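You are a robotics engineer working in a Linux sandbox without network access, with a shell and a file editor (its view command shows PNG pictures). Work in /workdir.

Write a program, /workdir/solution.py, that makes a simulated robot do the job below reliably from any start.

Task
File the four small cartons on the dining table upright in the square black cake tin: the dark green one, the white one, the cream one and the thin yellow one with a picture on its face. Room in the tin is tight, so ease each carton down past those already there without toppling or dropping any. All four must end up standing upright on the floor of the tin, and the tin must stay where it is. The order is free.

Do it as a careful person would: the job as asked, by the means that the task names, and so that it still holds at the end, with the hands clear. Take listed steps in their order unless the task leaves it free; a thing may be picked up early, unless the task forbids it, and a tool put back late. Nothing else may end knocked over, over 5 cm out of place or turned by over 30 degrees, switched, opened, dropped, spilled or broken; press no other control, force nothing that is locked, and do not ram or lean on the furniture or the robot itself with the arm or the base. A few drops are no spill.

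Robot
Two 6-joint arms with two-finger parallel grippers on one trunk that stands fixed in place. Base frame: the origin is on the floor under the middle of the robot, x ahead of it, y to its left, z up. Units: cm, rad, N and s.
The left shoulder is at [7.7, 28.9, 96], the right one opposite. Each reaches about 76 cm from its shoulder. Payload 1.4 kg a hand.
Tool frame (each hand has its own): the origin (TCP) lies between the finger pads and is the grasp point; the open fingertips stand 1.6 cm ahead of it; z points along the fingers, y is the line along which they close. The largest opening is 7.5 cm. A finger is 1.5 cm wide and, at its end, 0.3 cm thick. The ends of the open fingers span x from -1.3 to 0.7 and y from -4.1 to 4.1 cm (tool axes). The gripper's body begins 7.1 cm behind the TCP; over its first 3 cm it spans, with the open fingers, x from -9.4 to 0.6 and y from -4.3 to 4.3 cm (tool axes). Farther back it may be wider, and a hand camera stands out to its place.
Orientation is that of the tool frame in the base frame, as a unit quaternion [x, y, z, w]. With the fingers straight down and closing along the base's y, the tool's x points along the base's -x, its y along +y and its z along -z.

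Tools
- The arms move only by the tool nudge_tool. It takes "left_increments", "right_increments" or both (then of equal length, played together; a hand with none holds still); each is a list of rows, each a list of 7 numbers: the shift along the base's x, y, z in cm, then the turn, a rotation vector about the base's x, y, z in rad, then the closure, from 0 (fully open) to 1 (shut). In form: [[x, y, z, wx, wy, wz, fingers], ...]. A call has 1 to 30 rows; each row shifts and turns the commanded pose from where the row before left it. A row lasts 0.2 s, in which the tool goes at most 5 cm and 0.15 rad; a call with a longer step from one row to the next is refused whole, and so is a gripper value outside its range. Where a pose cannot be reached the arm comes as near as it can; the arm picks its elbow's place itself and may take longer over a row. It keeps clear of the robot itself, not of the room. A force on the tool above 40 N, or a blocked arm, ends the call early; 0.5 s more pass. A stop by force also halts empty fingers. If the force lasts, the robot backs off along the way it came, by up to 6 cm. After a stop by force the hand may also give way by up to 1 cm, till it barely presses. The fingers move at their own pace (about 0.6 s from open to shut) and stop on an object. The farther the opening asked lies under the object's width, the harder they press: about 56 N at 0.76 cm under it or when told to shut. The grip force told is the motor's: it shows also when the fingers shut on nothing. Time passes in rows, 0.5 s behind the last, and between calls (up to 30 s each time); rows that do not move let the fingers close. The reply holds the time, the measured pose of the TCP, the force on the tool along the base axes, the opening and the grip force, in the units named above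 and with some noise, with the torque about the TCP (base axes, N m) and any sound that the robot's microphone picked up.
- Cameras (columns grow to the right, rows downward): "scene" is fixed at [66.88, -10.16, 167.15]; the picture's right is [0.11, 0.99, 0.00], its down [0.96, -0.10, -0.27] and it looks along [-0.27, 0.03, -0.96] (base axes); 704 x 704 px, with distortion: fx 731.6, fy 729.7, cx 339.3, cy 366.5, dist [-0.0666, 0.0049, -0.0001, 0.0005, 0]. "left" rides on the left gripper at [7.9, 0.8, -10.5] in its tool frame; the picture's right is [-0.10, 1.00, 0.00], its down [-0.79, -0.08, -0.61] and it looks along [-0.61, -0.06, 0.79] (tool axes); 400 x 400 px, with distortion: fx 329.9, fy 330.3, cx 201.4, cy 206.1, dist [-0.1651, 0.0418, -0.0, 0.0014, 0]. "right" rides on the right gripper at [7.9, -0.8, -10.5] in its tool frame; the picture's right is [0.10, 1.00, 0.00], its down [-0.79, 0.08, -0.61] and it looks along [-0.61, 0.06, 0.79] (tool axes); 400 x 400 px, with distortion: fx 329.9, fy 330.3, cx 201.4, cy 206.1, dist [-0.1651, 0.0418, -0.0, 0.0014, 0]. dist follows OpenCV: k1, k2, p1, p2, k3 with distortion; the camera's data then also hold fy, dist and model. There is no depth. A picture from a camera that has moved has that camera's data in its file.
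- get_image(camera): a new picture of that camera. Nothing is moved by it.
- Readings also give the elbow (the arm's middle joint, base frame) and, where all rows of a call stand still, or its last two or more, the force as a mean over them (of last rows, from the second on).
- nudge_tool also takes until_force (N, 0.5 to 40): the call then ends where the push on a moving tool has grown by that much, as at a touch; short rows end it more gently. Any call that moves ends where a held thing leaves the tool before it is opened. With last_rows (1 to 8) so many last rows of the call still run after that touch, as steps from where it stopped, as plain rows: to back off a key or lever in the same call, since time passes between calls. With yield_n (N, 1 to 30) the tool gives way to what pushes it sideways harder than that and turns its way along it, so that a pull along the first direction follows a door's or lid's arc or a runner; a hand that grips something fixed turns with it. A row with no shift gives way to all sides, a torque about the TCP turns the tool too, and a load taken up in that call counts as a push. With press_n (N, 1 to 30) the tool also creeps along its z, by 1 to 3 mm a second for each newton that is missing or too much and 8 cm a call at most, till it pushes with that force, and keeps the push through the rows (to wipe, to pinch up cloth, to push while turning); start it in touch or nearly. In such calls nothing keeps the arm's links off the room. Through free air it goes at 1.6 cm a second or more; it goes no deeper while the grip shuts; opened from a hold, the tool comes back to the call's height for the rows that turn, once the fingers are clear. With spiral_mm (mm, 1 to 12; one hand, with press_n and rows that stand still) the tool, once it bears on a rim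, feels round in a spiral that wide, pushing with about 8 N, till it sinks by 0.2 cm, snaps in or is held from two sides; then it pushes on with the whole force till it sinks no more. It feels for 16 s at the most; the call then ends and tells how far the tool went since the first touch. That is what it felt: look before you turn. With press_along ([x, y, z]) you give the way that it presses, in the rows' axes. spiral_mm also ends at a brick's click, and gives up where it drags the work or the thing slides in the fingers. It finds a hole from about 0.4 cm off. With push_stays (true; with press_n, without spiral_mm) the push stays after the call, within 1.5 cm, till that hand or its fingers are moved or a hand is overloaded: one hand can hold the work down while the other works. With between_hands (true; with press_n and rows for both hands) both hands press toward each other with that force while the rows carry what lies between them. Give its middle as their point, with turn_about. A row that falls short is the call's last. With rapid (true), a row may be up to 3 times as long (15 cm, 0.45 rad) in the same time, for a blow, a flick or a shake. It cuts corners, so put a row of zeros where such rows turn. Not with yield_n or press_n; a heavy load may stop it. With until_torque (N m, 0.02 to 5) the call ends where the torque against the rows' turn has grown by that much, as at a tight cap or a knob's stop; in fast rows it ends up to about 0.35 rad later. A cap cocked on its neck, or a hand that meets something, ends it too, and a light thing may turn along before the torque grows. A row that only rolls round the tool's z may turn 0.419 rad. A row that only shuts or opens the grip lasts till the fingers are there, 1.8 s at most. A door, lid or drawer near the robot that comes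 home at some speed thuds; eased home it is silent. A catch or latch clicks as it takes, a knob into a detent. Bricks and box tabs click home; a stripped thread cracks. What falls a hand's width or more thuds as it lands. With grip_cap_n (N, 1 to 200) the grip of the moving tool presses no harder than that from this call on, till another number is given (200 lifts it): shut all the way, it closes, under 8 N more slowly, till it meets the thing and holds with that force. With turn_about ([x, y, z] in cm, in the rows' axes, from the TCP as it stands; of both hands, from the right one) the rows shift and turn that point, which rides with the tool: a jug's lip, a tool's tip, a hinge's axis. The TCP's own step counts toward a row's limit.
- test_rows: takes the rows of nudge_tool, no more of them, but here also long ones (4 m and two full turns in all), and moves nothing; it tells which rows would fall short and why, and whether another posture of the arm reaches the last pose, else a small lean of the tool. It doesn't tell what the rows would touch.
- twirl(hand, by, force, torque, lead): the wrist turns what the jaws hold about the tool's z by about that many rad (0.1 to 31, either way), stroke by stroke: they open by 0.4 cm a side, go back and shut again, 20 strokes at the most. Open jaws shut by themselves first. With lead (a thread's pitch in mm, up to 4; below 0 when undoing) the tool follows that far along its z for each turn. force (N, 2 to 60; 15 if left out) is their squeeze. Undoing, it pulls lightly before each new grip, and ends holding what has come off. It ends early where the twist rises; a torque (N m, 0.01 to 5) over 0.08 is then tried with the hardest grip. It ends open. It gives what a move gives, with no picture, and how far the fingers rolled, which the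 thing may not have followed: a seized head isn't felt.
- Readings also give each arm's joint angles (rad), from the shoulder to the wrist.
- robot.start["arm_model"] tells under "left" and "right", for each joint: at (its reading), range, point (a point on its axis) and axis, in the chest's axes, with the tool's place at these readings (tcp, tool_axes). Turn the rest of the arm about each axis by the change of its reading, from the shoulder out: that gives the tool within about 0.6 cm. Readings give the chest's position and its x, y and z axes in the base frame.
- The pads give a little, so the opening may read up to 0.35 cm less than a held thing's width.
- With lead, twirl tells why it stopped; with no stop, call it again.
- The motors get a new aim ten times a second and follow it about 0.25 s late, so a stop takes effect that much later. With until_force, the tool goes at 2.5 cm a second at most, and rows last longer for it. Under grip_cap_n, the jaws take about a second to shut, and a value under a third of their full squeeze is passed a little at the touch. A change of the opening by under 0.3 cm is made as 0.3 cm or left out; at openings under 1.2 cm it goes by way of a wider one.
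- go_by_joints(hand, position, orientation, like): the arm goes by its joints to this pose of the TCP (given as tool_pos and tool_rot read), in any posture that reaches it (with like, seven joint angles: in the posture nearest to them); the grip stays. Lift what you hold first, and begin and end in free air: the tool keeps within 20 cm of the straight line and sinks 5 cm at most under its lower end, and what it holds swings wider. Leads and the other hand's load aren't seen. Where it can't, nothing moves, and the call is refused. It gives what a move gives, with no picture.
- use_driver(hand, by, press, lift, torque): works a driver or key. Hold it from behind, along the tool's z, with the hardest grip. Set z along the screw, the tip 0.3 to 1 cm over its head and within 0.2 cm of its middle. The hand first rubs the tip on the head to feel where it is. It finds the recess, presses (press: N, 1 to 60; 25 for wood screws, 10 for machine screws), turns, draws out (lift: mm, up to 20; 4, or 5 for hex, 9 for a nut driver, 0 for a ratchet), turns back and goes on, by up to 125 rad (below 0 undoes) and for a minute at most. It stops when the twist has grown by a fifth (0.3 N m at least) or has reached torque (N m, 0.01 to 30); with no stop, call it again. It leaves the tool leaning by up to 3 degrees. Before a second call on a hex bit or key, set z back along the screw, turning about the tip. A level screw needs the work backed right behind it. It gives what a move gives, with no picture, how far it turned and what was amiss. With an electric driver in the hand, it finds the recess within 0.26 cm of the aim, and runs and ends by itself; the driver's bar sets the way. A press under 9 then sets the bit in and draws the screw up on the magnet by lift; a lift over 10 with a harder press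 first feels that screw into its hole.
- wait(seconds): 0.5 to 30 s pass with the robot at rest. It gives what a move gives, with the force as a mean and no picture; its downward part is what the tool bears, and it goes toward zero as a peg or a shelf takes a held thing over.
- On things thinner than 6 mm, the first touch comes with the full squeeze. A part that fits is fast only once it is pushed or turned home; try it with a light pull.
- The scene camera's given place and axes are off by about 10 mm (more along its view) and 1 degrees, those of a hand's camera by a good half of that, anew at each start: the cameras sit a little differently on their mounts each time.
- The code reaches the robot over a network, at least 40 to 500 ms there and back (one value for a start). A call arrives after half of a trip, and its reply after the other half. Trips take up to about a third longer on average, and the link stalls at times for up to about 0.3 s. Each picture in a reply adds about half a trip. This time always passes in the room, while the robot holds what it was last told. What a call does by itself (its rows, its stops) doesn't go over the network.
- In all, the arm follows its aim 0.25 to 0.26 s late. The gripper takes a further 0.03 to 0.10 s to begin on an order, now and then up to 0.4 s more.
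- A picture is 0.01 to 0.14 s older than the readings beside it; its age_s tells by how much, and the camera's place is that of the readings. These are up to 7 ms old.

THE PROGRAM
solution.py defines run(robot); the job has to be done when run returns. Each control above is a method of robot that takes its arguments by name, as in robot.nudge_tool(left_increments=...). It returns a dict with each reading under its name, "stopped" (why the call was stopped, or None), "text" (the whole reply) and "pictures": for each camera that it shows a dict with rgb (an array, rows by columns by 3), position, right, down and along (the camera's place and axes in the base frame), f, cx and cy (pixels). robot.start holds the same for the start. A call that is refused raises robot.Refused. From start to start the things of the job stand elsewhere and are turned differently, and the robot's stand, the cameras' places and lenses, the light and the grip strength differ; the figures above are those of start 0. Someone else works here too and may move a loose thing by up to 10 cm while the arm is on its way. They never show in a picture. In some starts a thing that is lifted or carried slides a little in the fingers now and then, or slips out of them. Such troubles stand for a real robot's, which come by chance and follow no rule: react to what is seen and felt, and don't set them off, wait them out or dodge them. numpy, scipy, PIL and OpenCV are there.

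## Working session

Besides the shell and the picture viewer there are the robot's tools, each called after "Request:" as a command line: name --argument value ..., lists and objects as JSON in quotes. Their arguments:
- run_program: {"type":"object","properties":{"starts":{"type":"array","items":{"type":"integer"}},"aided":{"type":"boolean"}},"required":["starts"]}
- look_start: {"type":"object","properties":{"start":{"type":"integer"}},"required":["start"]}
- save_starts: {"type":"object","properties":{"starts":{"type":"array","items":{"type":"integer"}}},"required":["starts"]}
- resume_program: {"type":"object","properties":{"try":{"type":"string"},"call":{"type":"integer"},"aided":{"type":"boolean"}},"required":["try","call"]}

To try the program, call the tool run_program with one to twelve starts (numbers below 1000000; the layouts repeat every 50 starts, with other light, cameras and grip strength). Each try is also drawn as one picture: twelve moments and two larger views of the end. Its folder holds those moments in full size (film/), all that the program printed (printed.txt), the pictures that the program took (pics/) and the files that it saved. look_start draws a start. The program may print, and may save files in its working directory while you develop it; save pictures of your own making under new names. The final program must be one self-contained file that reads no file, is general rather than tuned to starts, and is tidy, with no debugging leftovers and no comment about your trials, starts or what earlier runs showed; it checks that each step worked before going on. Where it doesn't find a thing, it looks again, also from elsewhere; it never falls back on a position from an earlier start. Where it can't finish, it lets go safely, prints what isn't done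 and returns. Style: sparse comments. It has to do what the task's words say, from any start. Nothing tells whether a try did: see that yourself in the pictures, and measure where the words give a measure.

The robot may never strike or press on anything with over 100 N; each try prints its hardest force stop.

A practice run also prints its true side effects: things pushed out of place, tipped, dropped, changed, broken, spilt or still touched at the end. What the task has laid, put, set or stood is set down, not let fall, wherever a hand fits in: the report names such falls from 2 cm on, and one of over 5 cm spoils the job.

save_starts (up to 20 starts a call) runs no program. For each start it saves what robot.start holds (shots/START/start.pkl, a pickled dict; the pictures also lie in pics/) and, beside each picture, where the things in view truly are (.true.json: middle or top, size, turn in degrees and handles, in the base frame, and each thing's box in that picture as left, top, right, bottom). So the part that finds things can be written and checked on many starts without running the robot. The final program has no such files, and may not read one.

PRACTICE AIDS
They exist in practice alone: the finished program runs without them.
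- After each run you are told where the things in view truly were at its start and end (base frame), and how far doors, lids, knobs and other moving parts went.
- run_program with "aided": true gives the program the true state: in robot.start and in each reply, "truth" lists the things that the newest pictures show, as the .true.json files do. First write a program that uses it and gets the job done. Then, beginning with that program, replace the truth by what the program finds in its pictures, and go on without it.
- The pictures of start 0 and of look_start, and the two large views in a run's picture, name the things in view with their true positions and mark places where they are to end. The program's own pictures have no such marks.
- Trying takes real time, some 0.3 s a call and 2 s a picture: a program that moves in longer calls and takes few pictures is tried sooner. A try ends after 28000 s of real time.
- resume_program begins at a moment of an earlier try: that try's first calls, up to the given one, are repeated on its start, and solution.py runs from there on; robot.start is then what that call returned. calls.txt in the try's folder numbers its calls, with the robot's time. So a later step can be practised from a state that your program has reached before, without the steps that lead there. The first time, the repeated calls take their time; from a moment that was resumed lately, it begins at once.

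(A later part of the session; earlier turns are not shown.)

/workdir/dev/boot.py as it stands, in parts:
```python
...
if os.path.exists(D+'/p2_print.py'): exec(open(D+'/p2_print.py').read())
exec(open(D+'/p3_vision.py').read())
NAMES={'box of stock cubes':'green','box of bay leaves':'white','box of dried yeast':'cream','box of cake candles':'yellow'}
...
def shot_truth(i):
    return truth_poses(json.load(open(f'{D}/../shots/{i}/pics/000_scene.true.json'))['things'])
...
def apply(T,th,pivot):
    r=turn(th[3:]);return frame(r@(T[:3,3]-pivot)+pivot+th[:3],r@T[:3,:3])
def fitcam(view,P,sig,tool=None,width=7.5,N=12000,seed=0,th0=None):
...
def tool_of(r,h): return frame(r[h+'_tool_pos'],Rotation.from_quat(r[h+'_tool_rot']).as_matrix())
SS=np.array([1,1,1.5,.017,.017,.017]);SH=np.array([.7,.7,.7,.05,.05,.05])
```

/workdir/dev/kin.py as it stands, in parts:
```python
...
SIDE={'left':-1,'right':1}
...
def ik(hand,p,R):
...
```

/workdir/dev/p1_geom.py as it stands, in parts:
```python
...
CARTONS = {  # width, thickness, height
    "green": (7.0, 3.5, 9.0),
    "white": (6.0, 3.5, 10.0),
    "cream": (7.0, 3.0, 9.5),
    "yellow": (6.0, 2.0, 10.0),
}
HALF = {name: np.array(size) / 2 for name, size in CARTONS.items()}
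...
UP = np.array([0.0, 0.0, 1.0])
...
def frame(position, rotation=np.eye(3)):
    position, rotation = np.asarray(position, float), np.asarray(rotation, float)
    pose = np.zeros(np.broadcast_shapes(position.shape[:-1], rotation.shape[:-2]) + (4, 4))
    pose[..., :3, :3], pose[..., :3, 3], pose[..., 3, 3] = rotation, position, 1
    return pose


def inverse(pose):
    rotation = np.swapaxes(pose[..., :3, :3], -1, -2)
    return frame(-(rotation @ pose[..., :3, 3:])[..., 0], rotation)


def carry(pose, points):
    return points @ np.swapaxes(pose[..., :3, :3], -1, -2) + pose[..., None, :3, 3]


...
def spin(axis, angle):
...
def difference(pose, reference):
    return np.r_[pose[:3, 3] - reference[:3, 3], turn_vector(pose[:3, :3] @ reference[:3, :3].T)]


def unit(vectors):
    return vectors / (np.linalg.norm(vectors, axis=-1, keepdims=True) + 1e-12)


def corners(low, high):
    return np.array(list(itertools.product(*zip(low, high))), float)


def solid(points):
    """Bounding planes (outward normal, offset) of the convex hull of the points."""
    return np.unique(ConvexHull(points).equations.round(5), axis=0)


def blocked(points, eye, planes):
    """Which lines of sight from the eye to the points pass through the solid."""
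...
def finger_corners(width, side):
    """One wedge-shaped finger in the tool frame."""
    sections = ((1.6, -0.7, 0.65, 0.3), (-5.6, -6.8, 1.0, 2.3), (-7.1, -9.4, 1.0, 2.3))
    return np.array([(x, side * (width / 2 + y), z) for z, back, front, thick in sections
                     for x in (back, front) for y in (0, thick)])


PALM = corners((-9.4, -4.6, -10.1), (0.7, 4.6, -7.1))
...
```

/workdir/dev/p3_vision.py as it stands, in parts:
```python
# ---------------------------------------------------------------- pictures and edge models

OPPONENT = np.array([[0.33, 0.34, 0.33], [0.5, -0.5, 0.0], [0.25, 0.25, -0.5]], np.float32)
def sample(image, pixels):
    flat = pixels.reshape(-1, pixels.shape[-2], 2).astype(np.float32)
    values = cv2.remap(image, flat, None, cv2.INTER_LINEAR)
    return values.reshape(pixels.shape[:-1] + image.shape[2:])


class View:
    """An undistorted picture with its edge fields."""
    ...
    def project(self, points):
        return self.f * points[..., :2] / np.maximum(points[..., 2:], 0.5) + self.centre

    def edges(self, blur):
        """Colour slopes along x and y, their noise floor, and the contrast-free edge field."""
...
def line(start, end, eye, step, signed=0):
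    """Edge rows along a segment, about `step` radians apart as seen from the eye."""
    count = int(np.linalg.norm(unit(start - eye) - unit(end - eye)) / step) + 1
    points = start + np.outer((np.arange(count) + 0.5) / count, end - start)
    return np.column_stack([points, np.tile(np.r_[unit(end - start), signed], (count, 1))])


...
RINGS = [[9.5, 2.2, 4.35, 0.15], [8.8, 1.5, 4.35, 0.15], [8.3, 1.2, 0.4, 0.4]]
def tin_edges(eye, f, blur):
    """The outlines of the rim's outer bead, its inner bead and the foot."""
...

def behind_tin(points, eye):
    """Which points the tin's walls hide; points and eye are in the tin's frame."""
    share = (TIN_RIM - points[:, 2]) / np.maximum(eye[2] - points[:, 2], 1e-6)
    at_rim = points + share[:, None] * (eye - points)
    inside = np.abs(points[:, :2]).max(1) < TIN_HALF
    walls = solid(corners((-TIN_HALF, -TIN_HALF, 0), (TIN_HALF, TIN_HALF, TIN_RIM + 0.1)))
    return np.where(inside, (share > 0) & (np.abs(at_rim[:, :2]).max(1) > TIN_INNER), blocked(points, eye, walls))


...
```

View /workdir/view/a.png

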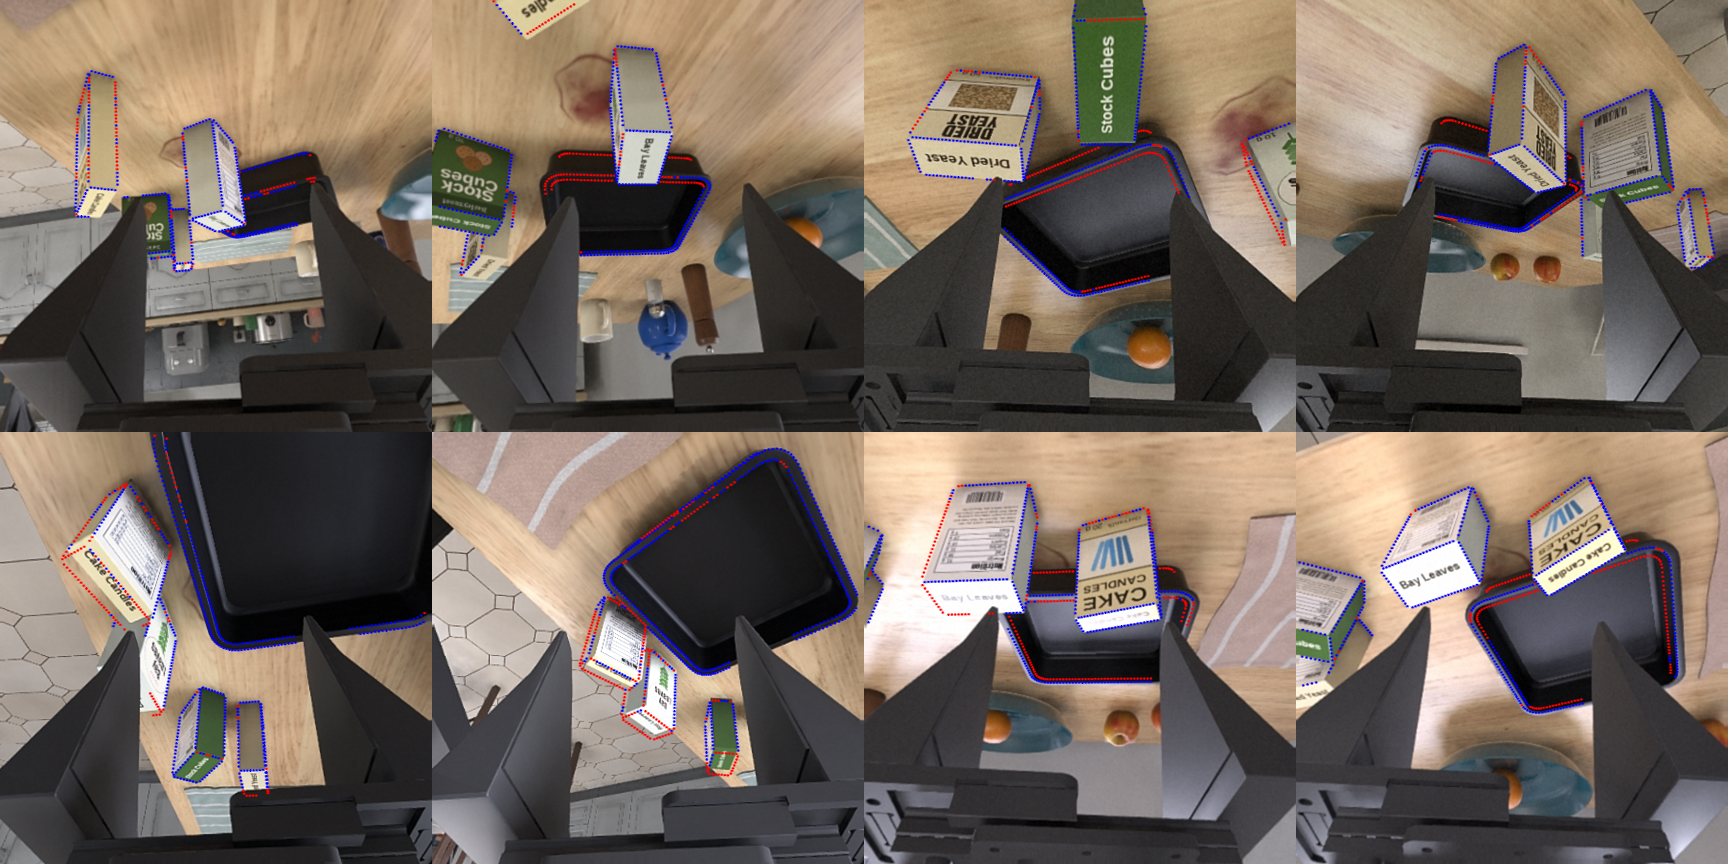

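```bash
cd /workdir/dev; cat > /tmp/a.py <<'E'
import sys;sys.path.insert(0,'/workdir/dev')
import boot
from boot import *;from mont import mont
boot.tin_edges=lambda e,f,b:np.zeros((0,7))
G=[]
for run in ['004_start0','004_start11','004_start36']:
    L=pickle.load(open(f'/workdir/runs/{run}/log.pkl','rb'));P=shot_truth(int(run.split('start')[1]))
    for tag,c,o in L:
        if tag not in 'vs': continue
        v=View(o['pictures'][c]);T=tool_of(o['reading'],c)
        r=fitcam(v,P,SH,T)
        if r and r['q']>0.7 and len(set(r['F'][:,7]))>=3: G.append((o['pictures'][c],P,r['cam'],T,r['th']))
print(len(G));pickle.dump(G,open('/workdir/dev/G.pkl','wb'))
# cross-section: accumulate edge strength of rays in (u,z) plane
u,z=np.meshgrid(np.arange(6.5,11,0.01),np.arange(5.5,-1,-0.01))
acc={k:np.zeros(u.shape) for k in('near','far')};cnt={k:0 for k in acc}
for p,P,cam,T,th in G:
    v=View(p);fld=v.edges(0.8)[3];Tt=apply(T,th,T[:3,3])
    sol=[solid(carry(P[n],corners(-HALF[n]-.3,HALF[n]+.3))) for n in P if n!='tin']+[solid(carry(Tt,c)) for c in[finger_corners(6.5,1),finger_corners(6.5,-1),finger_corners(8.5,1),finger_corners(8.5,-1),PALM+[0,0,0.6]]]
    for k in range(4):
        M=P['tin']@frame([0,0,0],spin(2,k*np.pi/2));e=carry(inverse(M),cam[None,:3,3])[0]
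        for y in(-6,-3,0,3,6):
            X=carry(M,np.array([[9,y,0],[9,y,4.5],[9,y,2]]));C=carry(inverse(cam),X)
            if C[:,2].min()<3 or sample(v.valid,v.project(C)).min()<1 or any(blocked(X,cam[:3,3],s).any() for s in sol): continue
            C=carry(inverse(cam)@M,np.stack([u,0*u+y,z],-1).reshape(-1,3)).reshape(u.shape+(3,))
            g=np.hypot(*[sample(a[...,0].copy(),v.project(C)) for a in v.edges(0.8)[:2]])
            g=g/(np.percentile(g,99.5)+3);kk='near' if e[0]>9 else 'far'
            acc[kk]+=g**2;cnt[kk]+=1
print(cnt)
ims=[]
for k in acc:
    im=cv2.applyColorMap((255*acc[k]/acc[k].max()).astype(np.uint8),cv2.COLORMAP_INFERNO)
    for a in np.arange(7,11,0.5):
        for b in np.arange(0,5.1,0.5): cv2.circle(im,(int((a-6.5)*100),int((5.5-b)*100)),2 if (a==9.5 or b==4.5 or b==0) else 1,(0,255,0),-1)
    ims.append(im)
cv2.imwrite('/workdir/view/a.png',np.hstack(ims))
E
python3 /tmp/a.py
```

```text
138
{'near': 571, 'far': 1069}
```

View /workdir/view/a.png

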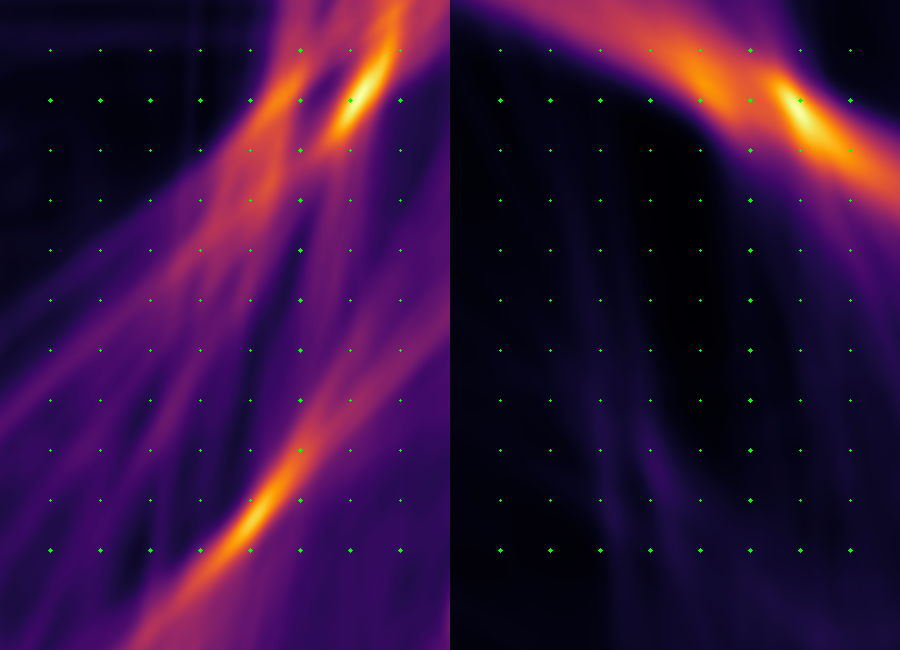

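```bash
cd /workdir/dev; sed -i 's/^TIN_HALF, .*/TIN_HALF, TIN_INNER, TIN_FLAT, TIN_RIM, TIN_FLOOR = 10.1, 9.1, 8.4, 4.6, 0.4/' p1_geom.py
cat > /tmp/a.py <<'E'
import sys;sys.path.insert(0,'/workdir/dev')
import boot
from boot import *
from scipy.optimize import minimize
G=pickle.load(open('/workdir/dev/G.pkl','rb'))
R=[[10.05,2.4,4.4,0.15],[9.2,1.6,4.45,0.15],[9.3,1.6,0.7,0.7]];boot.RINGS[:]=R
V=[]
for p,P,cam,T,th in G[::2]:
    v=View(p);r=fitcam(v,P,SH,T,th0=th);V.append([v,P,T,r])
for i in range(0,40):
    s=pickle.load(open(f'/workdir/shots/{i}/start.pkl','rb'));v=View(s['pictures']['scene']);P=shot_truth(i)
    r=fitcam(v,P,SS);V.append([v,P,None,r])
print([round(r['q'],2) for *_,r in V[-40:]])
print(np.std([r['th']*[1,1,1,57,57,57] for *_,r in V[-40:]],0))
def score(x,k):
    boot.RINGS[:]=[list(r) for r in R];boot.RINGS[k]=list(x);S=[]
    for v,P,T,r in V:
        M=inverse(r['cam'])@P['tin'];e=inverse(M)[:3,3];E=tin_edges(e,v.f,0.8)
        C=carry(M,E[:,:3]);uv=v.project(C);t=unit(v.project(C+0.01*E[:,3:6]@M[:3,:3].T)-uv);n=np.column_stack([t[:,1],-t[:,0]])
        gx,gy,fl,_=v.edges(0.8);sl=sample(gx,uv)*n[:,:1]+sample(gy,uv)*n[:,1:]
        st=np.where(E[:,6]>0,np.maximum(sl[:,0],0),np.linalg.norm(sl,axis=1))
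        S.append(np.mean(np.log1p(st/fl)*(C[:,2]>3)))
    return -np.mean(S)
for it in range(2):
    for k in range(3):
        o=minimize(score,R[k],args=(k,),method='Nelder-Mead',options=dict(maxfev=90,initial_simplex=np.array(R[k])+np.vstack([np.zeros(4),np.diag([.08,.4,.08,.12])])));R[k]=list(o.x.round(2));print(k,o.x,o.fun)
    boot.RINGS[:]=R
    for a in V: a[3]=fitcam(a[0],a[1],SS if a[2] is None else SH,a[2],th0=a[3]['th'])
    print(np.mean([r['q'] for *_,r in V]),np.mean([r['th']*[1,1,1,57,57,57] for *_,r in V[-40:]],0))
E
time python3 /tmp/a.py
```

```text
bash:  1759 Killed                     python3 /tmp/a.py

real	0m36.568s
user	0m22.908s
sys	0m14.615s
```

```bash
cd /workdir/dev; free -m; cat /sys/fs/cgroup/memory.max 2>/dev/null; python3 - <<'E'
s=open('/tmp/a.py').read()
s=s.replace("V.append([v,P,T,r])","v.scales={0.8:v.scales[0.8]};V.append([v,P,T,r])").replace("V.append([v,P,None,r])","v.scales={0.8:v.scales[0.8]};V.append([v,P,None,r])").replace("range(0,40)","range(0,40,2)").replace("-40:","-20:").replace("G[::2]","G[::3]")
s=s.replace("th0=a[3]['th'])","th0=a[3]['th']);a[0].scales={0.8:a[0].scales[0.8]}")
open('/tmp/a.py','w').write(s)
E
time python3 /tmp/a.py
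```

```text
               total        used        free      shared  buff/cache   available
Mem:            3984         229        3858          13          40        3755
Swap:              0           0           0
[np.float32(0.9), np.float32(0.84), np.float32(0.73), np.float32(0.72), np.float32(0.73), np.float32(0.86), np.float32(0.8), np.float32(0.76), np.float32(0.82), np.float32(0.78), np.float32(0.89), np.float32(0.76), np.float32(0.7), np.float32(0.81), np.float32(0.81), np.float32(0.82), np.float32(0.86), np.float32(0.86), np.float32(0.86), np.float32(0.77)]
[0.65 0.6  1.09 0.52 0.43 0.46]
0 [10.03  2.47  4.39 -0.1 ] -1.3023085890484631
1 [ 9.2   1.65  4.46 -0.02] -1.3113417813172903
2 [9.19 1.91 0.76 0.75] -1.3241559070304478
0.78403723 [-0.17  0.07  0.27  0.19 -0.06  0.04]
0 [10.03  2.46  4.36 -0.24] -1.377536902568597
1 [ 9.19  1.64  4.46 -0.05] -1.3785962321422958
2 [9.19 1.91 0.8  0.75] -1.3789558802213793
0.7903273 [-0.14  0.1   0.26  0.18 -0.04  0.04]
real	1m46.652s
user	1m49.825s
sys	0m1.369s
```

```bash
cd /workdir/dev; python3 - <<'E'
s=open('p3_vision.py').read()
a=s.index('RINGS =');b=s.index('def behind_tin')
s=s[:a]+'''def tin_ring(half, radius, height, eye, step):
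    angles = np.linspace(0, np.pi / 2, 5)
    quarter = radius * np.column_stack([np.cos(angles), np.sin(angles), 0 * angles])
    quarter += (half - radius, half - radius, height)
    ring = np.vstack([quarter @ spin(2, k * np.pi / 2).T for k in range(4)])
    edges = np.vstack([line(b, a, eye, step, 1) for a, b in zip(ring, np.roll(ring, -1, 0))])
    outward = np.cross(UP, edges[:, 3:6])
    nearness = ((eye - edges[:, :3]) * outward).sum(1) / max(eye[2] - height, 0.1)
    return edges, outward, nearness


def tin_edges(eye, f, blur):
    """The outer and inner edge of the rim, and the outline of the rounded foot."""
    step = (2 + 1.5 * blur) / f
    outer, _, nearness = tin_ring(10.04, 2.47, 4.4, eye, step)
    outer[:, 6] = nearness < 0.2
    inner, _, nearness = tin_ring(9.2, 1.65, 4.46, eye, step)
    inner[:, 3:6] *= -1
    inner[:, 6] = nearness < 0
    foot, outward, nearness = tin_ring(9.19, 1.9, 0.78, eye, step)
    foot[:, :3] += 0.75 * (unit(np.cross(eye - foot[:, :3], foot[:, 3:6])) - outward)
    return np.vstack([outer, foot[nearness > 0.3]] + [inner] * (blur < 3))


'''+s[b:]
open('p3_vision.py','w').write(s)
E
cat > /tmp/a.py <<'E'
import sys;sys.path.insert(0,'/workdir/dev')
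from boot import *
G=[]
for run in ['004_start0','004_start11','004_start36']:
    L=pickle.load(open(f'/workdir/runs/{run}/log.pkl','rb'));P=shot_truth(int(run.split('start')[1]));res=[]
    for tag,c,o in L:
        if tag not in 'vs': continue
        v=View(o['pictures'][c]);T=tool_of(o['reading'],c)
        r=fitcam(v,P,SH,T);res.append((c,o['reading'],v.nominal,{k:r[k] for k in('q','th','cam','cov','n')},tag))
        G.append((o['pictures'][c],P,r['cam'],T,r['th'],r['q']))
    pickle.dump(res,open(f'/workdir/dev/fit_{run}.pkl','wb'))
    print(np.sort([r[3]['q'] for r in res])[[0,1,2,10,24,-1]])
for i in range(40):
    s=pickle.load(open(f'/workdir/shots/{i}/start.pkl','rb'));P=shot_truth(i);o=[]
    for c in('left','right'):
        if abs(s[c+'_tool_pos'][1])>30: continue
        v=View(s['pictures'][c]);T=tool_of(s,c);r=fitcam(v,P,SH,T)
        if r is None: continue
        G.append((s['pictures'][c],P,r['cam'],T,r['th'],r['q']));o.append(f"{c[0]} {r['q']:.2f} {r['n']:3d} {r['th'][:3].round(1)} {np.degrees(r['th'][3:]).round(1)}")
    if i%2==0: print(i,*o)
pickle.dump(G,open('/workdir/dev/G.pkl','wb'))
E
time python3 /tmp/a.py
cat > tex.py <<'E'
from boot import *
G=pickle.load(open(D+'/G.pkl','rb'))
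FACES={'top':((1,0,0),(0,-1,0)),'front':((1,0,0),(0,0,-1)),'back':((-1,0,0),(0,0,-1)),'end':((0,1,0),(0,0,-1)),'end2':((0,-1,0),(0,0,-1))}
RES=0.05;A={}
for p,P,cam,T,th,q in G:
    if q<0.65: continue
    v=View(p);Tt=apply(T,th,T[:3,3]);eye=cam[:3,3]
    sol={n:solid(carry(P[n],corners(-HALF[n]-.1,HALF[n]+.1))) for n in P if n!='tin'}
    for k,c in enumerate([finger_corners(6.3,1),finger_corners(6.3,-1),finger_corners(8.7,1),finger_corners(8.7,-1),PALM+[0,0,0.6]]): sol[k]=solid(carry(Tt,c))
    for n in CARTONS:
        for fn,(a,b) in FACES.items():
            a,b=np.array(a,float),np.array(b,float);nr=np.cross(b,a);h=HALF[n];w,hh=abs(a)@h,abs(b)@h;c=nr*(abs(nr)@h)
            e=carry(inverse(P[n]),eye[None])[0]-c;res=v.f*(unit(e)@nr)/np.linalg.norm(e)
            if res<7: continue
            uu,vv=np.meshgrid(np.arange(-w+RES/2,w,RES),np.arange(-hh+RES/2,hh,RES))
            X=carry(P[n],(c+uu[...,None]*a+vv[...,None]*b).reshape(-1,3));C=carry(inverse(cam),X).reshape(uu.shape+(3,));uv=v.project(C)
            ok=(sample(v.valid,uv)>0.99).ravel()&(C[...,2].ravel()>2)
            if ok.mean()<0.97: continue
            if any(blocked(X[::7],eye,s).mean()>0.01 for m,s in sol.items() if m!=n) or behind_tin(carry(inverse(P['tin']),X[::7]),carry(inverse(P['tin']),eye[None])[0]).mean()>0.01: continue
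            A.setdefault((n,fn),[]).append((res,sample(v.image,uv)))
pickle.dump(A,open(D+'/faces.pkl','wb'))
rows=[];T={}
for n in CARTONS:
    row=[]
    for fn in FACES:
        L=sorted(A.get((n,fn),[]),key=lambda x:-x[0])[:25];print(n,fn,len(A.get((n,fn),[])),[int(r) for r,_ in L[:5]],end='; ')
        im=np.zeros((210,150,3),np.uint8)
        if L:
            S=np.array([x/np.percentile(x[...,0],70)*(80 if n=='green' and fn!='back' else 200) for _,x in L]);m=np.median(S,0);T[n,fn]=m
            im[:m.shape[0],:m.shape[1]]=np.clip(m@np.linalg.inv(OPPONENT.T),0,255)[...,::-1]
        row.append(im)
    rows.append(np.hstack(row));print()
cv2.imwrite(D+'/../view/a.png',np.vstack([np.hstack(rows[:2]),np.hstack(rows[2:])]));pickle.dump(T,open(D+'/tex.pkl','wb'))
E
python3 tex.py
```

```text
[0.42 0.48 0.49 0.53 0.58 0.7 ]
[0.46 0.48 0.49 0.53 0.59 0.71]
[0.48 0.5  0.5  0.56 0.59 0.66]
0 l 0.58 353 [-0.2  0.3  0.2] [ 3.7  1.1 -4.6] r 0.68 358 [ 0.1 -0.3  0.2] [-1.6 -0.  -0.1]
2 l 0.60 582 [-0.4 -0.8  0.3] [-2.  -4.1 -0.4] r 0.80 318 [ 0.5 -0.3 -0.2] [-1.4  0.1 -0.9]
4 l 0.54 450 [-0.6  0.   0.7] [1.9 0.2 0. ]
6 l 0.76 321 [0.  0.  0.4] [ 1.5  0.4 -2.5]
8 l 0.57 381 [0.9 0.1 0.2] [ 3.2 -0.8  0.8]
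10 l 0.47 494 [-0.6 -0.5  1.1] [-2.3 -1.  -3.6] r 0.80 287 [-1.2  0.4  0.3] [-0.8 -0.9 -0.8]
12 l 0.69 384 [0.1 0.1 1.2] [-1.  -1.1  0.6] r 0.71 384 [ 0.2  0.9 -0.4] [ 2.5 -2.3 -0.8]
14 l 0.69 384 [-0.2  0.6  0.3] [ 0.1  4.  -3.7]
16 l 0.64 256 [ 0.1  0.3 -0.2] [-1.8  0.3  6.5] r 0.72 389 [ 0.2  1.  -0.3] [ 2.  -6.8  2.7]
18 l 0.60 281 [ 0.1 -0.2 -0.1] [1.7 0.9 1.8]
20 l 0.69 309 [-0.   0.4 -0.8] [2.  0.7 0.9] r 0.73 436 [-0.2 -0.   0.5] [-0.9  0.3 -2.2]
22 l 0.59 511 [-0.2  0.8  0.7] [ 3.1 -2.2 -3.4]
24 l 0.52 455 [ 0.2 -1.   0.6] [-1.3 -0.2  3.4]
26 l 0.62 306 [-1.  -0.3  0.4] [ 0.7 -0.8  0.7]
28 l 0.54 514 [-0.7  0.6  0.7] [1.1 2.  3. ]
30 l 0.62 509 [ 0.8 -0.  -0.7] [ 3.5 -0.8  0.3] r 0.72 209 [ 0.  -0.1  0. ] [-0.3 -2.4 -2.5]
32 l 0.65 436 [-0.   0.1  0.3] [ 0.4 -2.1 -1.8] r 0.66 246 [-0.   0.4  0.1] [-1.3  2.5 -0.1]
34 l 0.59 414 [ 0.4  0.9 -0.6] [ 3.8  1.4 -0.1]
36 l 0.65 407 [ 0.2 -0.3 -0.6] [0.6 0.2 3.5] r 0.83 168 [-0.2  0.  -0.7] [-0.1 -2.5  2.7]
38 l 0.57 421 [0.8 0.2 0. ] [ 3.5 -0.2  1.2]
green top 3 [9, 7, 7]; green front 0 []; green back 1 [8]; green end 0 []; green end2 0 []; 
white top 6 [10, 8, 7, 7, 7]; white front 0 []; white back 4 [10, 8, 8, 7]; white end 0 []; white end2 2 [9, 9]; 
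cream top 1 [8]; cream front 0 []; cream back 0 []; cream end 0 []; cream end2 0 []; 
yellow top 11 [17, 15, 13, 12, 12]; yellow front 0 []; yellow back 0 []; yellow end 0 []; yellow end2 1 [7]; 
real	1m22.396s
user	1m54.607s
sys	0m2.991s
```

View /workdir/view/a.png

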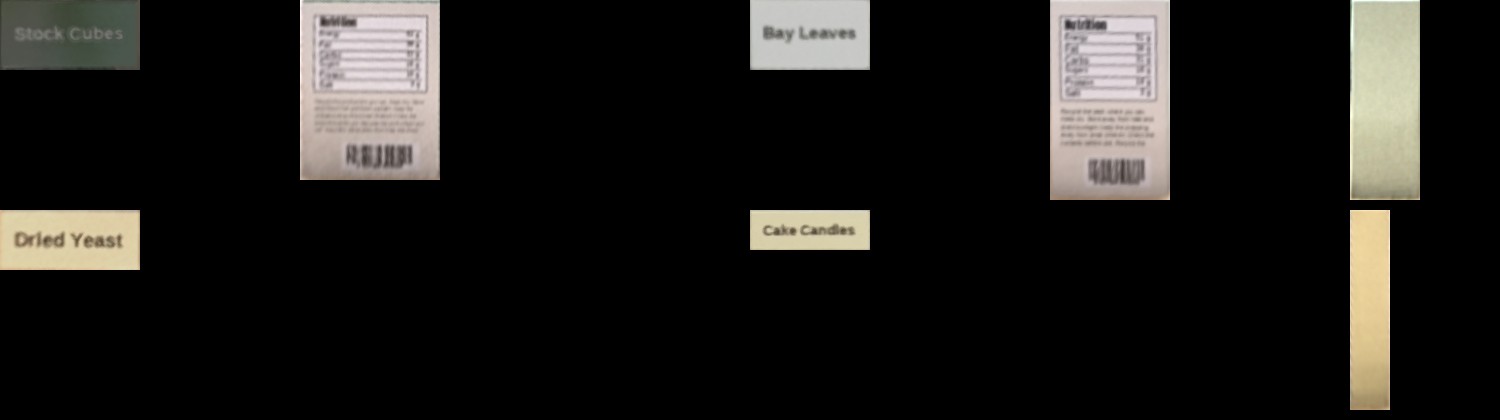

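```bash
cd /workdir/dev; sed -i '/inner\[:, 3:6\] \*= -1/d' p3_vision.py; sed -i 's/if i%2==0: print/if i%8==0: print/' /tmp/a.py; python3 /tmp/a.py; sed -i 's/if res<7/if res<5.5/; s/if q<0.65/if q<0.6/; s/print(n,fn,len.*end=.; .)/print(n,fn,len(L),end="; ")/' tex.py; python3 tex.py
```

```text
[0.64 0.67 0.67 0.71 0.76 0.84]
[0.66 0.7  0.71 0.75 0.78 0.85]
[0.61 0.66 0.67 0.71 0.75 0.82]
0 l 0.78 353 [-0.2  0.4  0.2] [ 3.6  1.1 -4.6] r 0.75 358 [ 0.1 -0.3  0.2] [-1.6 -0.1 -0.1]
8 l 0.70 381 [0.9 0.1 0.2] [ 3.1 -0.8  0.8]
16 l 0.78 255 [ 0.1  0.3 -0.3] [-1.9  0.3  6.4] r 0.79 389 [ 0.2  0.9 -0.3] [ 2.  -6.8  2.7]
24 l 0.69 456 [ 0.3 -1.   0.5] [-1.4 -0.1  3.3]
32 l 0.79 438 [0.  0.1 0.3] [ 0.3 -2.1 -1.9] r 0.82 246 [-0.1  0.4  0.1] [-1.1  2.5 -0.2]
green top 25; green front 8; green back 13; green end 9; green end2 0; 
white top 25; white front 14; white back 14; white end 10; white end2 25; 
cream top 10; cream front 4; cream back 2; cream end 9; cream end2 7; 
yellow top 25; yellow front 24; yellow back 3; yellow end 1; yellow end2 15; 
```

View /workdir/view/a.png

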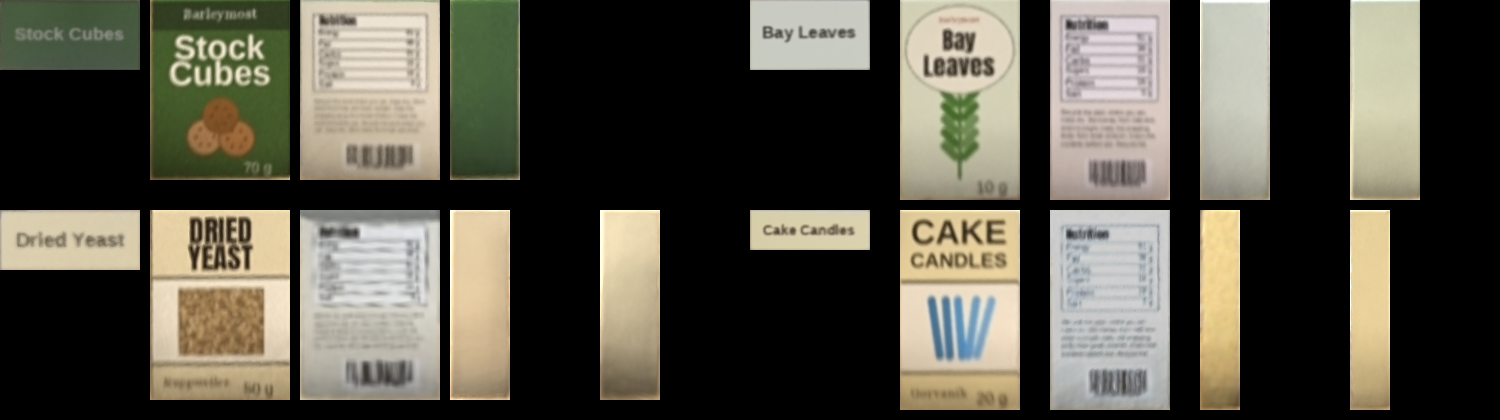

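```bash
cd /workdir/dev; cat > errm.py <<'E'
from boot import *
from kin import SIDE
def chain(h,q):
    s=SIDE[h];P=[];A=[]
    R=spin(2,s*q[0]);p=np.array([6,-30*s,96.]);P.append(p);A.append(s*UP)
    p=p+R@[2,0,0];P.append(p);A.append(R[:,1]);R=R@spin(1,q[1])
    p=p+R@[0,0,26.4];P.append(p);A.append(R[:,1]);R=R@spin(1,q[2]-np.pi/2)
    p=p+R@[24.5,0,6];P.append(p);A.append(R[:,1]);R=R@spin(1,q[3])
    p=p+R@[7.4,0,0];P.append(p);A.append(-s*R[:,2]);R=R@spin(2,-s*(q[4]-np.pi/2))
    P.append(p);A.append(s*R[:,0]);R=R@spin(0,s*q[5])@np.array([[0,0,1],[0,1,0],[-1,0,0.]])
    return np.array(P),np.array(A),frame(p+R@[4.4,0,16.63],R)
if __name__=='__main__':
  for run in ['004_start0','004_start11','004_start36']:
    res=pickle.load(open(f'fit_{run}.pkl','rb'))
    for h in('left','right'):
        rows=[];ys=[];Ws=[];Q=[];TT=[]
        for c,rd,nom,r,tag in res:
            if c!=h: continue
            q=np.delete(rd[h+'_joint angles'],2);P,A,T=chain(h,q);Tr=tool_of(rd,h)
            J=np.vstack([np.cross(A,T[:3,3]-P).T,A.T])
            Rt=T[:3,:3];cpos=nom[:3,3]
            M=np.block([[Rt,np.cross(Rt.T,T[:3,3]-cpos).T],[np.zeros((3,3)),Rt]])
            com=T[:3,3]-12*Rt[:,2]-4.4*Rt[:,0]
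            m=[(P[1]+P[2])/2,(P[2]+P[3])/2,P[4],com];w=[1.2,1.0,0.8,0.8]
            tau=np.array([sum(w[k]*A[j]@np.cross(m[k]-P[j],-UP*0.098) for k in range(4) if k>=[0,0,1,2,3,3][j]) for j in range(6)])
            rows.append((J,M,tau,Rt));ys.append(r['th']);Ws.append(np.linalg.cholesky(np.linalg.inv(r['cov']+np.diag([.05,.05,.05,.002,.002,.002])**2)).T);Q.append(q);TT.append(difference(Tr,T))
        ys=np.array(ys)
        print(run,h,'fk diff',np.abs(TT).max(0),'std',ys.std(0)*[1,1,1,57,57,57])
        for name,f,sig in [('mount+q',lambda J,M,t,R:np.hstack([M,J]),[.5]*3+[.01]*3+[.05]*6),
                           ('+toolrot',lambda J,M,t,R:np.hstack([M,J,np.vstack([0*R,R])]),[.5]*3+[.01]*3+[.02]*6+[.05]*3),
                           ('+sag',lambda J,M,t,R:np.hstack([M,J,(J*t)[:,1:]]),[.5]*3+[.01]*3+[.05]*6+[.005,.005,.02,.02,.02]),
                           ('+lash',lambda J,M,t,R:np.hstack([M,J,(J*t)[:,1:],(J*np.tanh(t/0.05))[:,3:]]),[.5]*3+[.01]*3+[.05]*6+[.005,.005,.02,.02,.02]+[.02]*3)]:
            B=[f(*r) for r in rows];sig=np.array(sig)
            x=np.linalg.lstsq(np.vstack([W@b for W,b in zip(Ws,B)]+[np.diag(1/sig)]),np.concatenate([W@y for W,y in zip(Ws,ys)]+[0*sig]),rcond=None)[0]
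            e=ys-np.array(B)@x
            print(f'   {name:9s} rms',np.sqrt((e**2).mean(0))*[1,1,1,57,57,57],'mount',x[:3],np.degrees(x[3:6]),'q',np.degrees(x[6:]).round(1))
E
python3 errm.py
```

```text
004_start0 left fk diff [0.06 0.05 0.05 0.   0.   0.  ] std [0.12 0.18 0.24 0.51 0.4  0.51]
   mount+q   rms [0.12 0.16 0.21 0.22 0.18 0.17] mount [-0.14 -0.34 -0.59] [0.07 0.72 0.38] q [ 0.3  1.6 -0.9  2.   2.5 -4.2]
   +toolrot  rms [0.13 0.16 0.21 0.22 0.18 0.17] mount [-0.   -0.09 -0.49] [-0.01 -0.05  0.29] q [ 0.3  1.6 -0.9  1.9  2.5 -0.6  0.1  0.8  3.7]
   +sag      rms [0.11 0.14 0.17 0.24 0.17 0.14] mount [ 0.02 -0.35 -0.47] [-0.13  0.77  0.36] q [ 0.3  2.3 -4.4  2.4  2.3 -4.3 -0.   0.5  0.2 -2.3  0. ]
   +lash     rms [0.11 0.14 0.17 0.24 0.18 0.14] mount [ 0.02 -0.36 -0.45] [-0.13  0.75  0.36] q [ 0.3  2.3 -4.4  2.8  2.3 -4.3 -0.   0.5  0.3 -2.8  0.  -0.4  0.1 -0. ]
004_start0 right fk diff [0.05 0.09 0.07 0.   0.   0.  ] std [0.2  0.2  0.07 0.38 0.56 0.26]
   mount+q   rms [0.07 0.13 0.13 0.26 0.14 0.16] mount [-0.15 -0.39 -0.23] [0.   0.24 0.2 ] q [ 0.8  0.3 -0.2  0.4  1.7  0.2]
   +toolrot  rms [0.07 0.13 0.13 0.26 0.14 0.16] mount [-0.08 -0.37 -0.17] [ 0.03 -0.18  0.16] q [ 0.8  0.3 -0.2  0.4  1.7 -0.1 -0.   0.4  0.4]
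   +sag      rms [0.06 0.12 0.12 0.23 0.14 0.16] mount [-0.15 -0.39 -0.24] [-0.02  0.25  0.18] q [ 0.8  0.9 -1.3  0.4  1.7  0.3 -0.1  0.2  0.1 -0.3  0. ]
   +lash     rms [0.06 0.12 0.12 0.24 0.15 0.15] mount [-0.17 -0.38 -0.19] [-0.03  0.05  0.18] q [ 0.8  0.9 -1.3  0.4  1.8  0.3 -0.1  0.2  0.3 -0.8  0.   0.1  0.3  0. ]
004_start11 left fk diff [0.04 0.06 0.06 0.   0.   0.  ] std [0.2  0.32 0.44 0.83 0.35 0.51]
   mount+q   rms [0.2  0.19 0.36 0.4  0.36 0.32] mount [-0.31 -0.01 -0.45] [-0.78  0.93  0.05] q [-1.9  1.9 -1.   3.3 -2.   1.1]
   +toolrot  rms [0.2  0.19 0.36 0.4  0.37 0.32] mount [-0.15  0.04 -0.32] [-0.13 -0.    0.05] q [-1.9  1.9 -1.   3.3 -2.   0.1 -0.7  0.9 -1. ]
   +sag      rms [0.15 0.19 0.28 0.52 0.36 0.31] mount [-0.16  0.06 -0.26] [-0.77  0.79 -0.01] q [-1.9  3.2 -3.8  4.  -2.1  1.1 -0.1  0.3  0.4 -0.5 -0. ]
   +lash     rms [0.14 0.19 0.28 0.51 0.37 0.31] mount [-0.16  0.06 -0.3 ] [-0.77  0.87 -0.01] q [-1.9  3.2 -3.8  0.7 -2.   1.1 -0.1  0.3  0.3  1.1 -0.   3.3 -0.3 -0. ]
004_start11 right fk diff [0.07 0.05 0.07 0.   0.   0.  ] std [0.21 0.29 0.31 1.04 0.31 0.29]
   mount+q   rms [0.16 0.27 0.28 0.37 0.19 0.23] mount [-0.62 -0.31 -0.56] [-0.52  0.4   0.17] q [-1.3  1.1 -0.2  2.8 -1.  -1.9]
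   +toolrot  rms [0.16 0.27 0.28 0.38 0.19 0.23] mount [-0.51 -0.32 -0.49] [ 0.11 -0.22  0.16] q [-1.3  1.  -0.1  2.8 -1.  -0.4 -0.6  0.6 -1.5]
   +sag      rms [0.13 0.26 0.17 0.38 0.23 0.24] mount [-0.45 -0.25 -0.66] [-0.42  0.13  0.11] q [-1.4  3.1 -3.8  3.6 -1.1 -1.9 -0.1  0.5 -0.6 -1.  -0. ]
   +lash     rms [0.13 0.26 0.17 0.38 0.23 0.24] mount [-0.45 -0.25 -0.65] [-0.41  0.09  0.11] q [-1.4  3.1 -3.9  3.1 -1.1 -1.9 -0.1  0.5 -0.6 -1.3  0.   0.5  0.1  0. ]
004_start36 left fk diff [0.06 0.05 0.08 0.   0.   0.  ] std [0.36 0.42 0.2  0.28 0.38 0.27]
   mount+q   rms [0.06 0.07 0.12 0.2  0.09 0.13] mount [-0.76 -0.15  0.73] [-0.25  0.07 -0.08] q [-0.5 -0.1  0.4  0.4 -0.7  2.5]
   +toolrot  rms [0.06 0.07 0.12 0.2  0.09 0.13] mount [-0.73 -0.24  0.75] [ 0.08 -0.06 -0.06] q [-0.5 -0.1  0.4  0.4 -0.7  0.4 -0.3  0.1 -2.1]
   +sag      rms [0.06 0.07 0.11 0.17 0.11 0.13] mount [-0.74 -0.17  0.85] [-0.29  0.16 -0.08] q [-0.5 -0.6  1.7  0.3 -0.7  2.5  0.  -0.2  0.7 -0.4  0. ]
   +lash     rms [0.06 0.08 0.11 0.15 0.11 0.13] mount [-0.75 -0.17  0.89] [-0.29  0.09 -0.08] q [-0.5 -0.6  1.8  0.3 -0.7  2.5  0.  -0.3  0.7 -1.3  0.   0.1  0.2  0. ]
004_start36 right fk diff [0.04 0.07 0.06 0.   0.   0.  ] std [0.27 0.14 0.2  0.37 0.79 0.2 ]
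   mount+q   rms [0.11 0.21 0.25 0.31 0.22 0.17] mount [0.63 0.15 0.64] [ 0.74 -0.07 -0.01] q [ 1.1 -1.1  1.6 -2.6  0.8 -1.7]
   +toolrot  rms [0.11 0.21 0.25 0.31 0.22 0.17] mount [ 0.55 -0.06  0.6 ] [0.12 0.41 0.06] q [ 1.1 -1.1  1.5 -2.5  0.8 -0.3  0.6 -0.5 -1.5]
   +sag      rms [0.09 0.2  0.22 0.29 0.21 0.17] mount [0.57 0.14 0.66] [ 0.73 -0.09 -0.03] q [ 1.1 -2.5  3.1 -2.8  0.8 -1.6  0.1 -0.2  0.1  0.9 -0. ]
   +lash     rms [0.08 0.2  0.22 0.31 0.2  0.15] mount [0.6  0.13 0.56] [ 0.7   0.21 -0.03] q [ 1.1 -2.5  2.7 -2.1  0.8 -1.6  0.1 -0.1 -0.3  1.6  0.  -0.9 -0.4 -0. ]
```

```bash
cd /workdir/dev; cat > /tmp/a.py <<'E'
import sys;sys.path.insert(0,'/workdir/dev')
from errm import *
from kin import ik
for run in ['004_start0','004_start11','004_start36']:
    res=pickle.load(open(f'/workdir/dev/fit_{run}.pkl','rb'));L=[o for t,c,o in pickle.load(open(f'/workdir/runs/{run}/log.pkl','rb')) if t in 'vs']
    for h in('left','right'):
        rows=[];ys=[];Ws=[];qp=None
        for (c,rd,nom,r,tag),o in zip(res,L):
            if c!=h: continue
            q=np.delete(rd[h+'_joint angles'],2);P,A,T=chain(h,q)
            J=np.vstack([np.cross(A,T[:3,3]-P).T,A.T]);Rt=T[:3,:3]
            M=np.block([[Rt,np.cross(Rt.T,T[:3,3]-nom[:3,3]).T],[np.zeros((3,3)),Rt]])
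            lag=q-ik(h,*o['cmd'])[0];mv=np.tanh((q-qp)/0.01) if qp is not None else 0*q;qp=q
            rows.append((J,M,lag,mv,q));ys.append(r['th']);Ws.append(np.linalg.cholesky(np.linalg.inv(r['cov']+np.diag([.05,.05,.05,.002,.002,.002])**2)).T)
        ys=np.array(ys);print(run,h,'lag std',np.degrees(np.std([r[2] for r in rows],0)))
        for name,f,sig in [('base',lambda J,M,l,m,q:np.hstack([M,J,np.eye(6)[:,:3]]),[.5]*3+[.01]*3+[.05]*6+[1]*3),
                           ('lag',lambda J,M,l,m,q:np.hstack([M,J,J*l]),[.5]*3+[.01]*3+[.05]*6+[3]*6),
                           ('move',lambda J,M,l,m,q:np.hstack([M,J,J*m]),[.5]*3+[.01]*3+[.05]*6+[.02]*6),
                           ('gain',lambda J,M,l,m,q:np.hstack([M,J,J*(q-[0.4,.5,1.7,.3,1.57,0])]),[.5]*3+[.01]*3+[.05]*6+[.03]*6)]:
            B=[f(*r) for r in rows];sig=np.array(sig)
            x=np.linalg.lstsq(np.vstack([W@b for W,b in zip(Ws,B)]+[np.diag(1/sig)]),np.concatenate([W@y for W,y in zip(Ws,ys)]+[0*sig]),rcond=None)[0]
            e=ys-np.array(B)@x
            print(f'   {name:5s} rms',np.sqrt((e**2).mean(0))*[1,1,1,57,57,57],x[12:]*(57 if name in('move','gain') else 1))
E
python3 /tmp/a.py
```

```text
004_start0 left lag std [0.24 0.65 0.61 0.43 0.38 0.4 ]
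   base  rms [0.08 0.11 0.13 0.19 0.15 0.16] [ 0.9  -0.37  0.22]
   lag   rms [0.11 0.12 0.22 0.22 0.17 0.15] [ 0.44  0.11  0.1   0.23 -0.28  0.13]
   move  rms [0.1  0.12 0.22 0.23 0.15 0.13] [-0.16 -0.01  0.04 -0.05  0.02 -0.07]
   gain  rms [0.09 0.13 0.17 0.24 0.2  0.14] [-0.82  0.18  0.66 -0.06  0.45 -0.06]
004_start0 right lag std [0.24 0.77 0.86 0.6  0.48 0.32]
   base  rms [0.05 0.12 0.12 0.24 0.14 0.16] [ 0.21  0.34 -0.13]
   lag   rms [0.07 0.11 0.13 0.25 0.15 0.16] [ 0.31 -0.03 -0.04  0.08  0.05  0.14]
   move  rms [0.07 0.09 0.13 0.24 0.14 0.17] [-0.13 -0.06 -0.01 -0.02 -0.08 -0.09]
   gain  rms [0.06 0.12 0.12 0.23 0.15 0.17] [-0.11 -0.46 -0.11 -0.4   0.13 -0.04]
004_start11 left lag std [0.26 0.78 0.68 0.41 0.34 0.34]
   base  rms [0.11 0.18 0.22 0.4  0.24 0.29] [ 1.43 -0.01 -0.79]
   lag   rms [0.2  0.17 0.36 0.4  0.37 0.32] [ 0.33  0.    0.01  0.05 -0.12 -0.04]
   move  rms [0.19 0.17 0.34 0.44 0.37 0.32] [-0.07 -0.09 -0.   -0.04  0.14  0.  ]
   gain  rms [0.16 0.18 0.24 0.51 0.35 0.33] [-1.55 -0.54  0.58  0.41 -0.08 -0.43]
004_start11 right lag std [0.28 0.75 0.68 0.45 0.36 0.3 ]
   base  rms [0.08 0.11 0.09 0.14 0.15 0.22] [ 1.79  0.05 -0.32]
   lag   rms [0.14 0.25 0.27 0.36 0.18 0.24] [ 0.24  0.14 -0.1  -0.09 -0.27  0.04]
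   move  rms [0.13 0.22 0.28 0.35 0.18 0.25] [-0.2  -0.12  0.04  0.04 -0.03 -0.05]
   gain  rms [0.15 0.18 0.18 0.39 0.24 0.28] [-1.88 -0.54  0.9   1.07  0.08 -0.83]
004_start36 left lag std [0.21 0.56 0.56 0.32 0.35 0.28]
   base  rms [0.07 0.07 0.11 0.18 0.1  0.13] [-0.19  0.    0.12]
   lag   rms [0.05 0.05 0.12 0.2  0.09 0.11] [ 0.32 -0.   -0.01 -0.01 -0.09 -0.15]
   move  rms [0.05 0.05 0.12 0.19 0.09 0.1 ] [-0.1  -0.01 -0.02 -0.03  0.04  0.02]
   gain  rms [0.06 0.07 0.11 0.16 0.11 0.13] [ 0.17  0.24 -0.13 -0.5   0.2   0.1 ]
004_start36 right lag std [0.22 0.72 0.66 0.36 0.34 0.41]
   base  rms [0.1  0.09 0.22 0.24 0.16 0.16] [-1.03 -0.17 -0.24]
   lag   rms [0.09 0.18 0.24 0.28 0.23 0.15] [ 0.67 -0.09  0.02 -0.11  0.46 -0.05]
   move  rms [0.12 0.18 0.21 0.28 0.18 0.13] [-0.1  -0.07 -0.24  0.01 -0.01  0.02]
   gain  rms [0.1  0.13 0.22 0.3  0.17 0.18] [ 1.1   0.42 -0.65 -0.81 -0.92  0.58]
```

```bash
cd /workdir/dev; cat > /tmp/a.py <<'E'
import sys;sys.path.insert(0,'/workdir/dev')
from boot import *
ims=[]
for i,c in[(4,'right'),(1,'right')]:
    s=pickle.load(open(f'/workdir/shots/{i}/start.pkl','rb'));v=View(s['pictures'][c]);T=tool_of(s,c);M=inverse(v.nominal)@T
    print(inverse(M))
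    im=np.clip(v.image@np.linalg.inv(OPPONENT.T),0,255)[:,:,::-1];im=(255*(im/255)**0.6).astype(np.uint8);z=2.2
    im=cv2.resize(im,None,fx=z,fy=z,interpolation=cv2.INTER_CUBIC)
    for side in(1,-1):
        for p in v.project(carry(M,finger_corners(7.5,side))): cv2.circle(im,tuple(int(x) for x in (p+.5)*z),3,(0,0,255),-1)
    ims.append(im[300:])
cv2.imwrite('/workdir/view/a.png',np.hstack(ims))
E
python3 /tmp/a.py
```

```text
[[  0.1   -0.79  -0.61   7.92]
 [  1.     0.08   0.06  -0.74]
 [ -0.    -0.61   0.79 -10.48]
 [  0.     0.     0.     1.  ]]
[[  0.1   -0.79  -0.61   7.91]
 [  1.     0.08   0.06  -0.8 ]
 [ -0.    -0.61   0.79 -10.48]
 [  0.     0.     0.     1.  ]]
```

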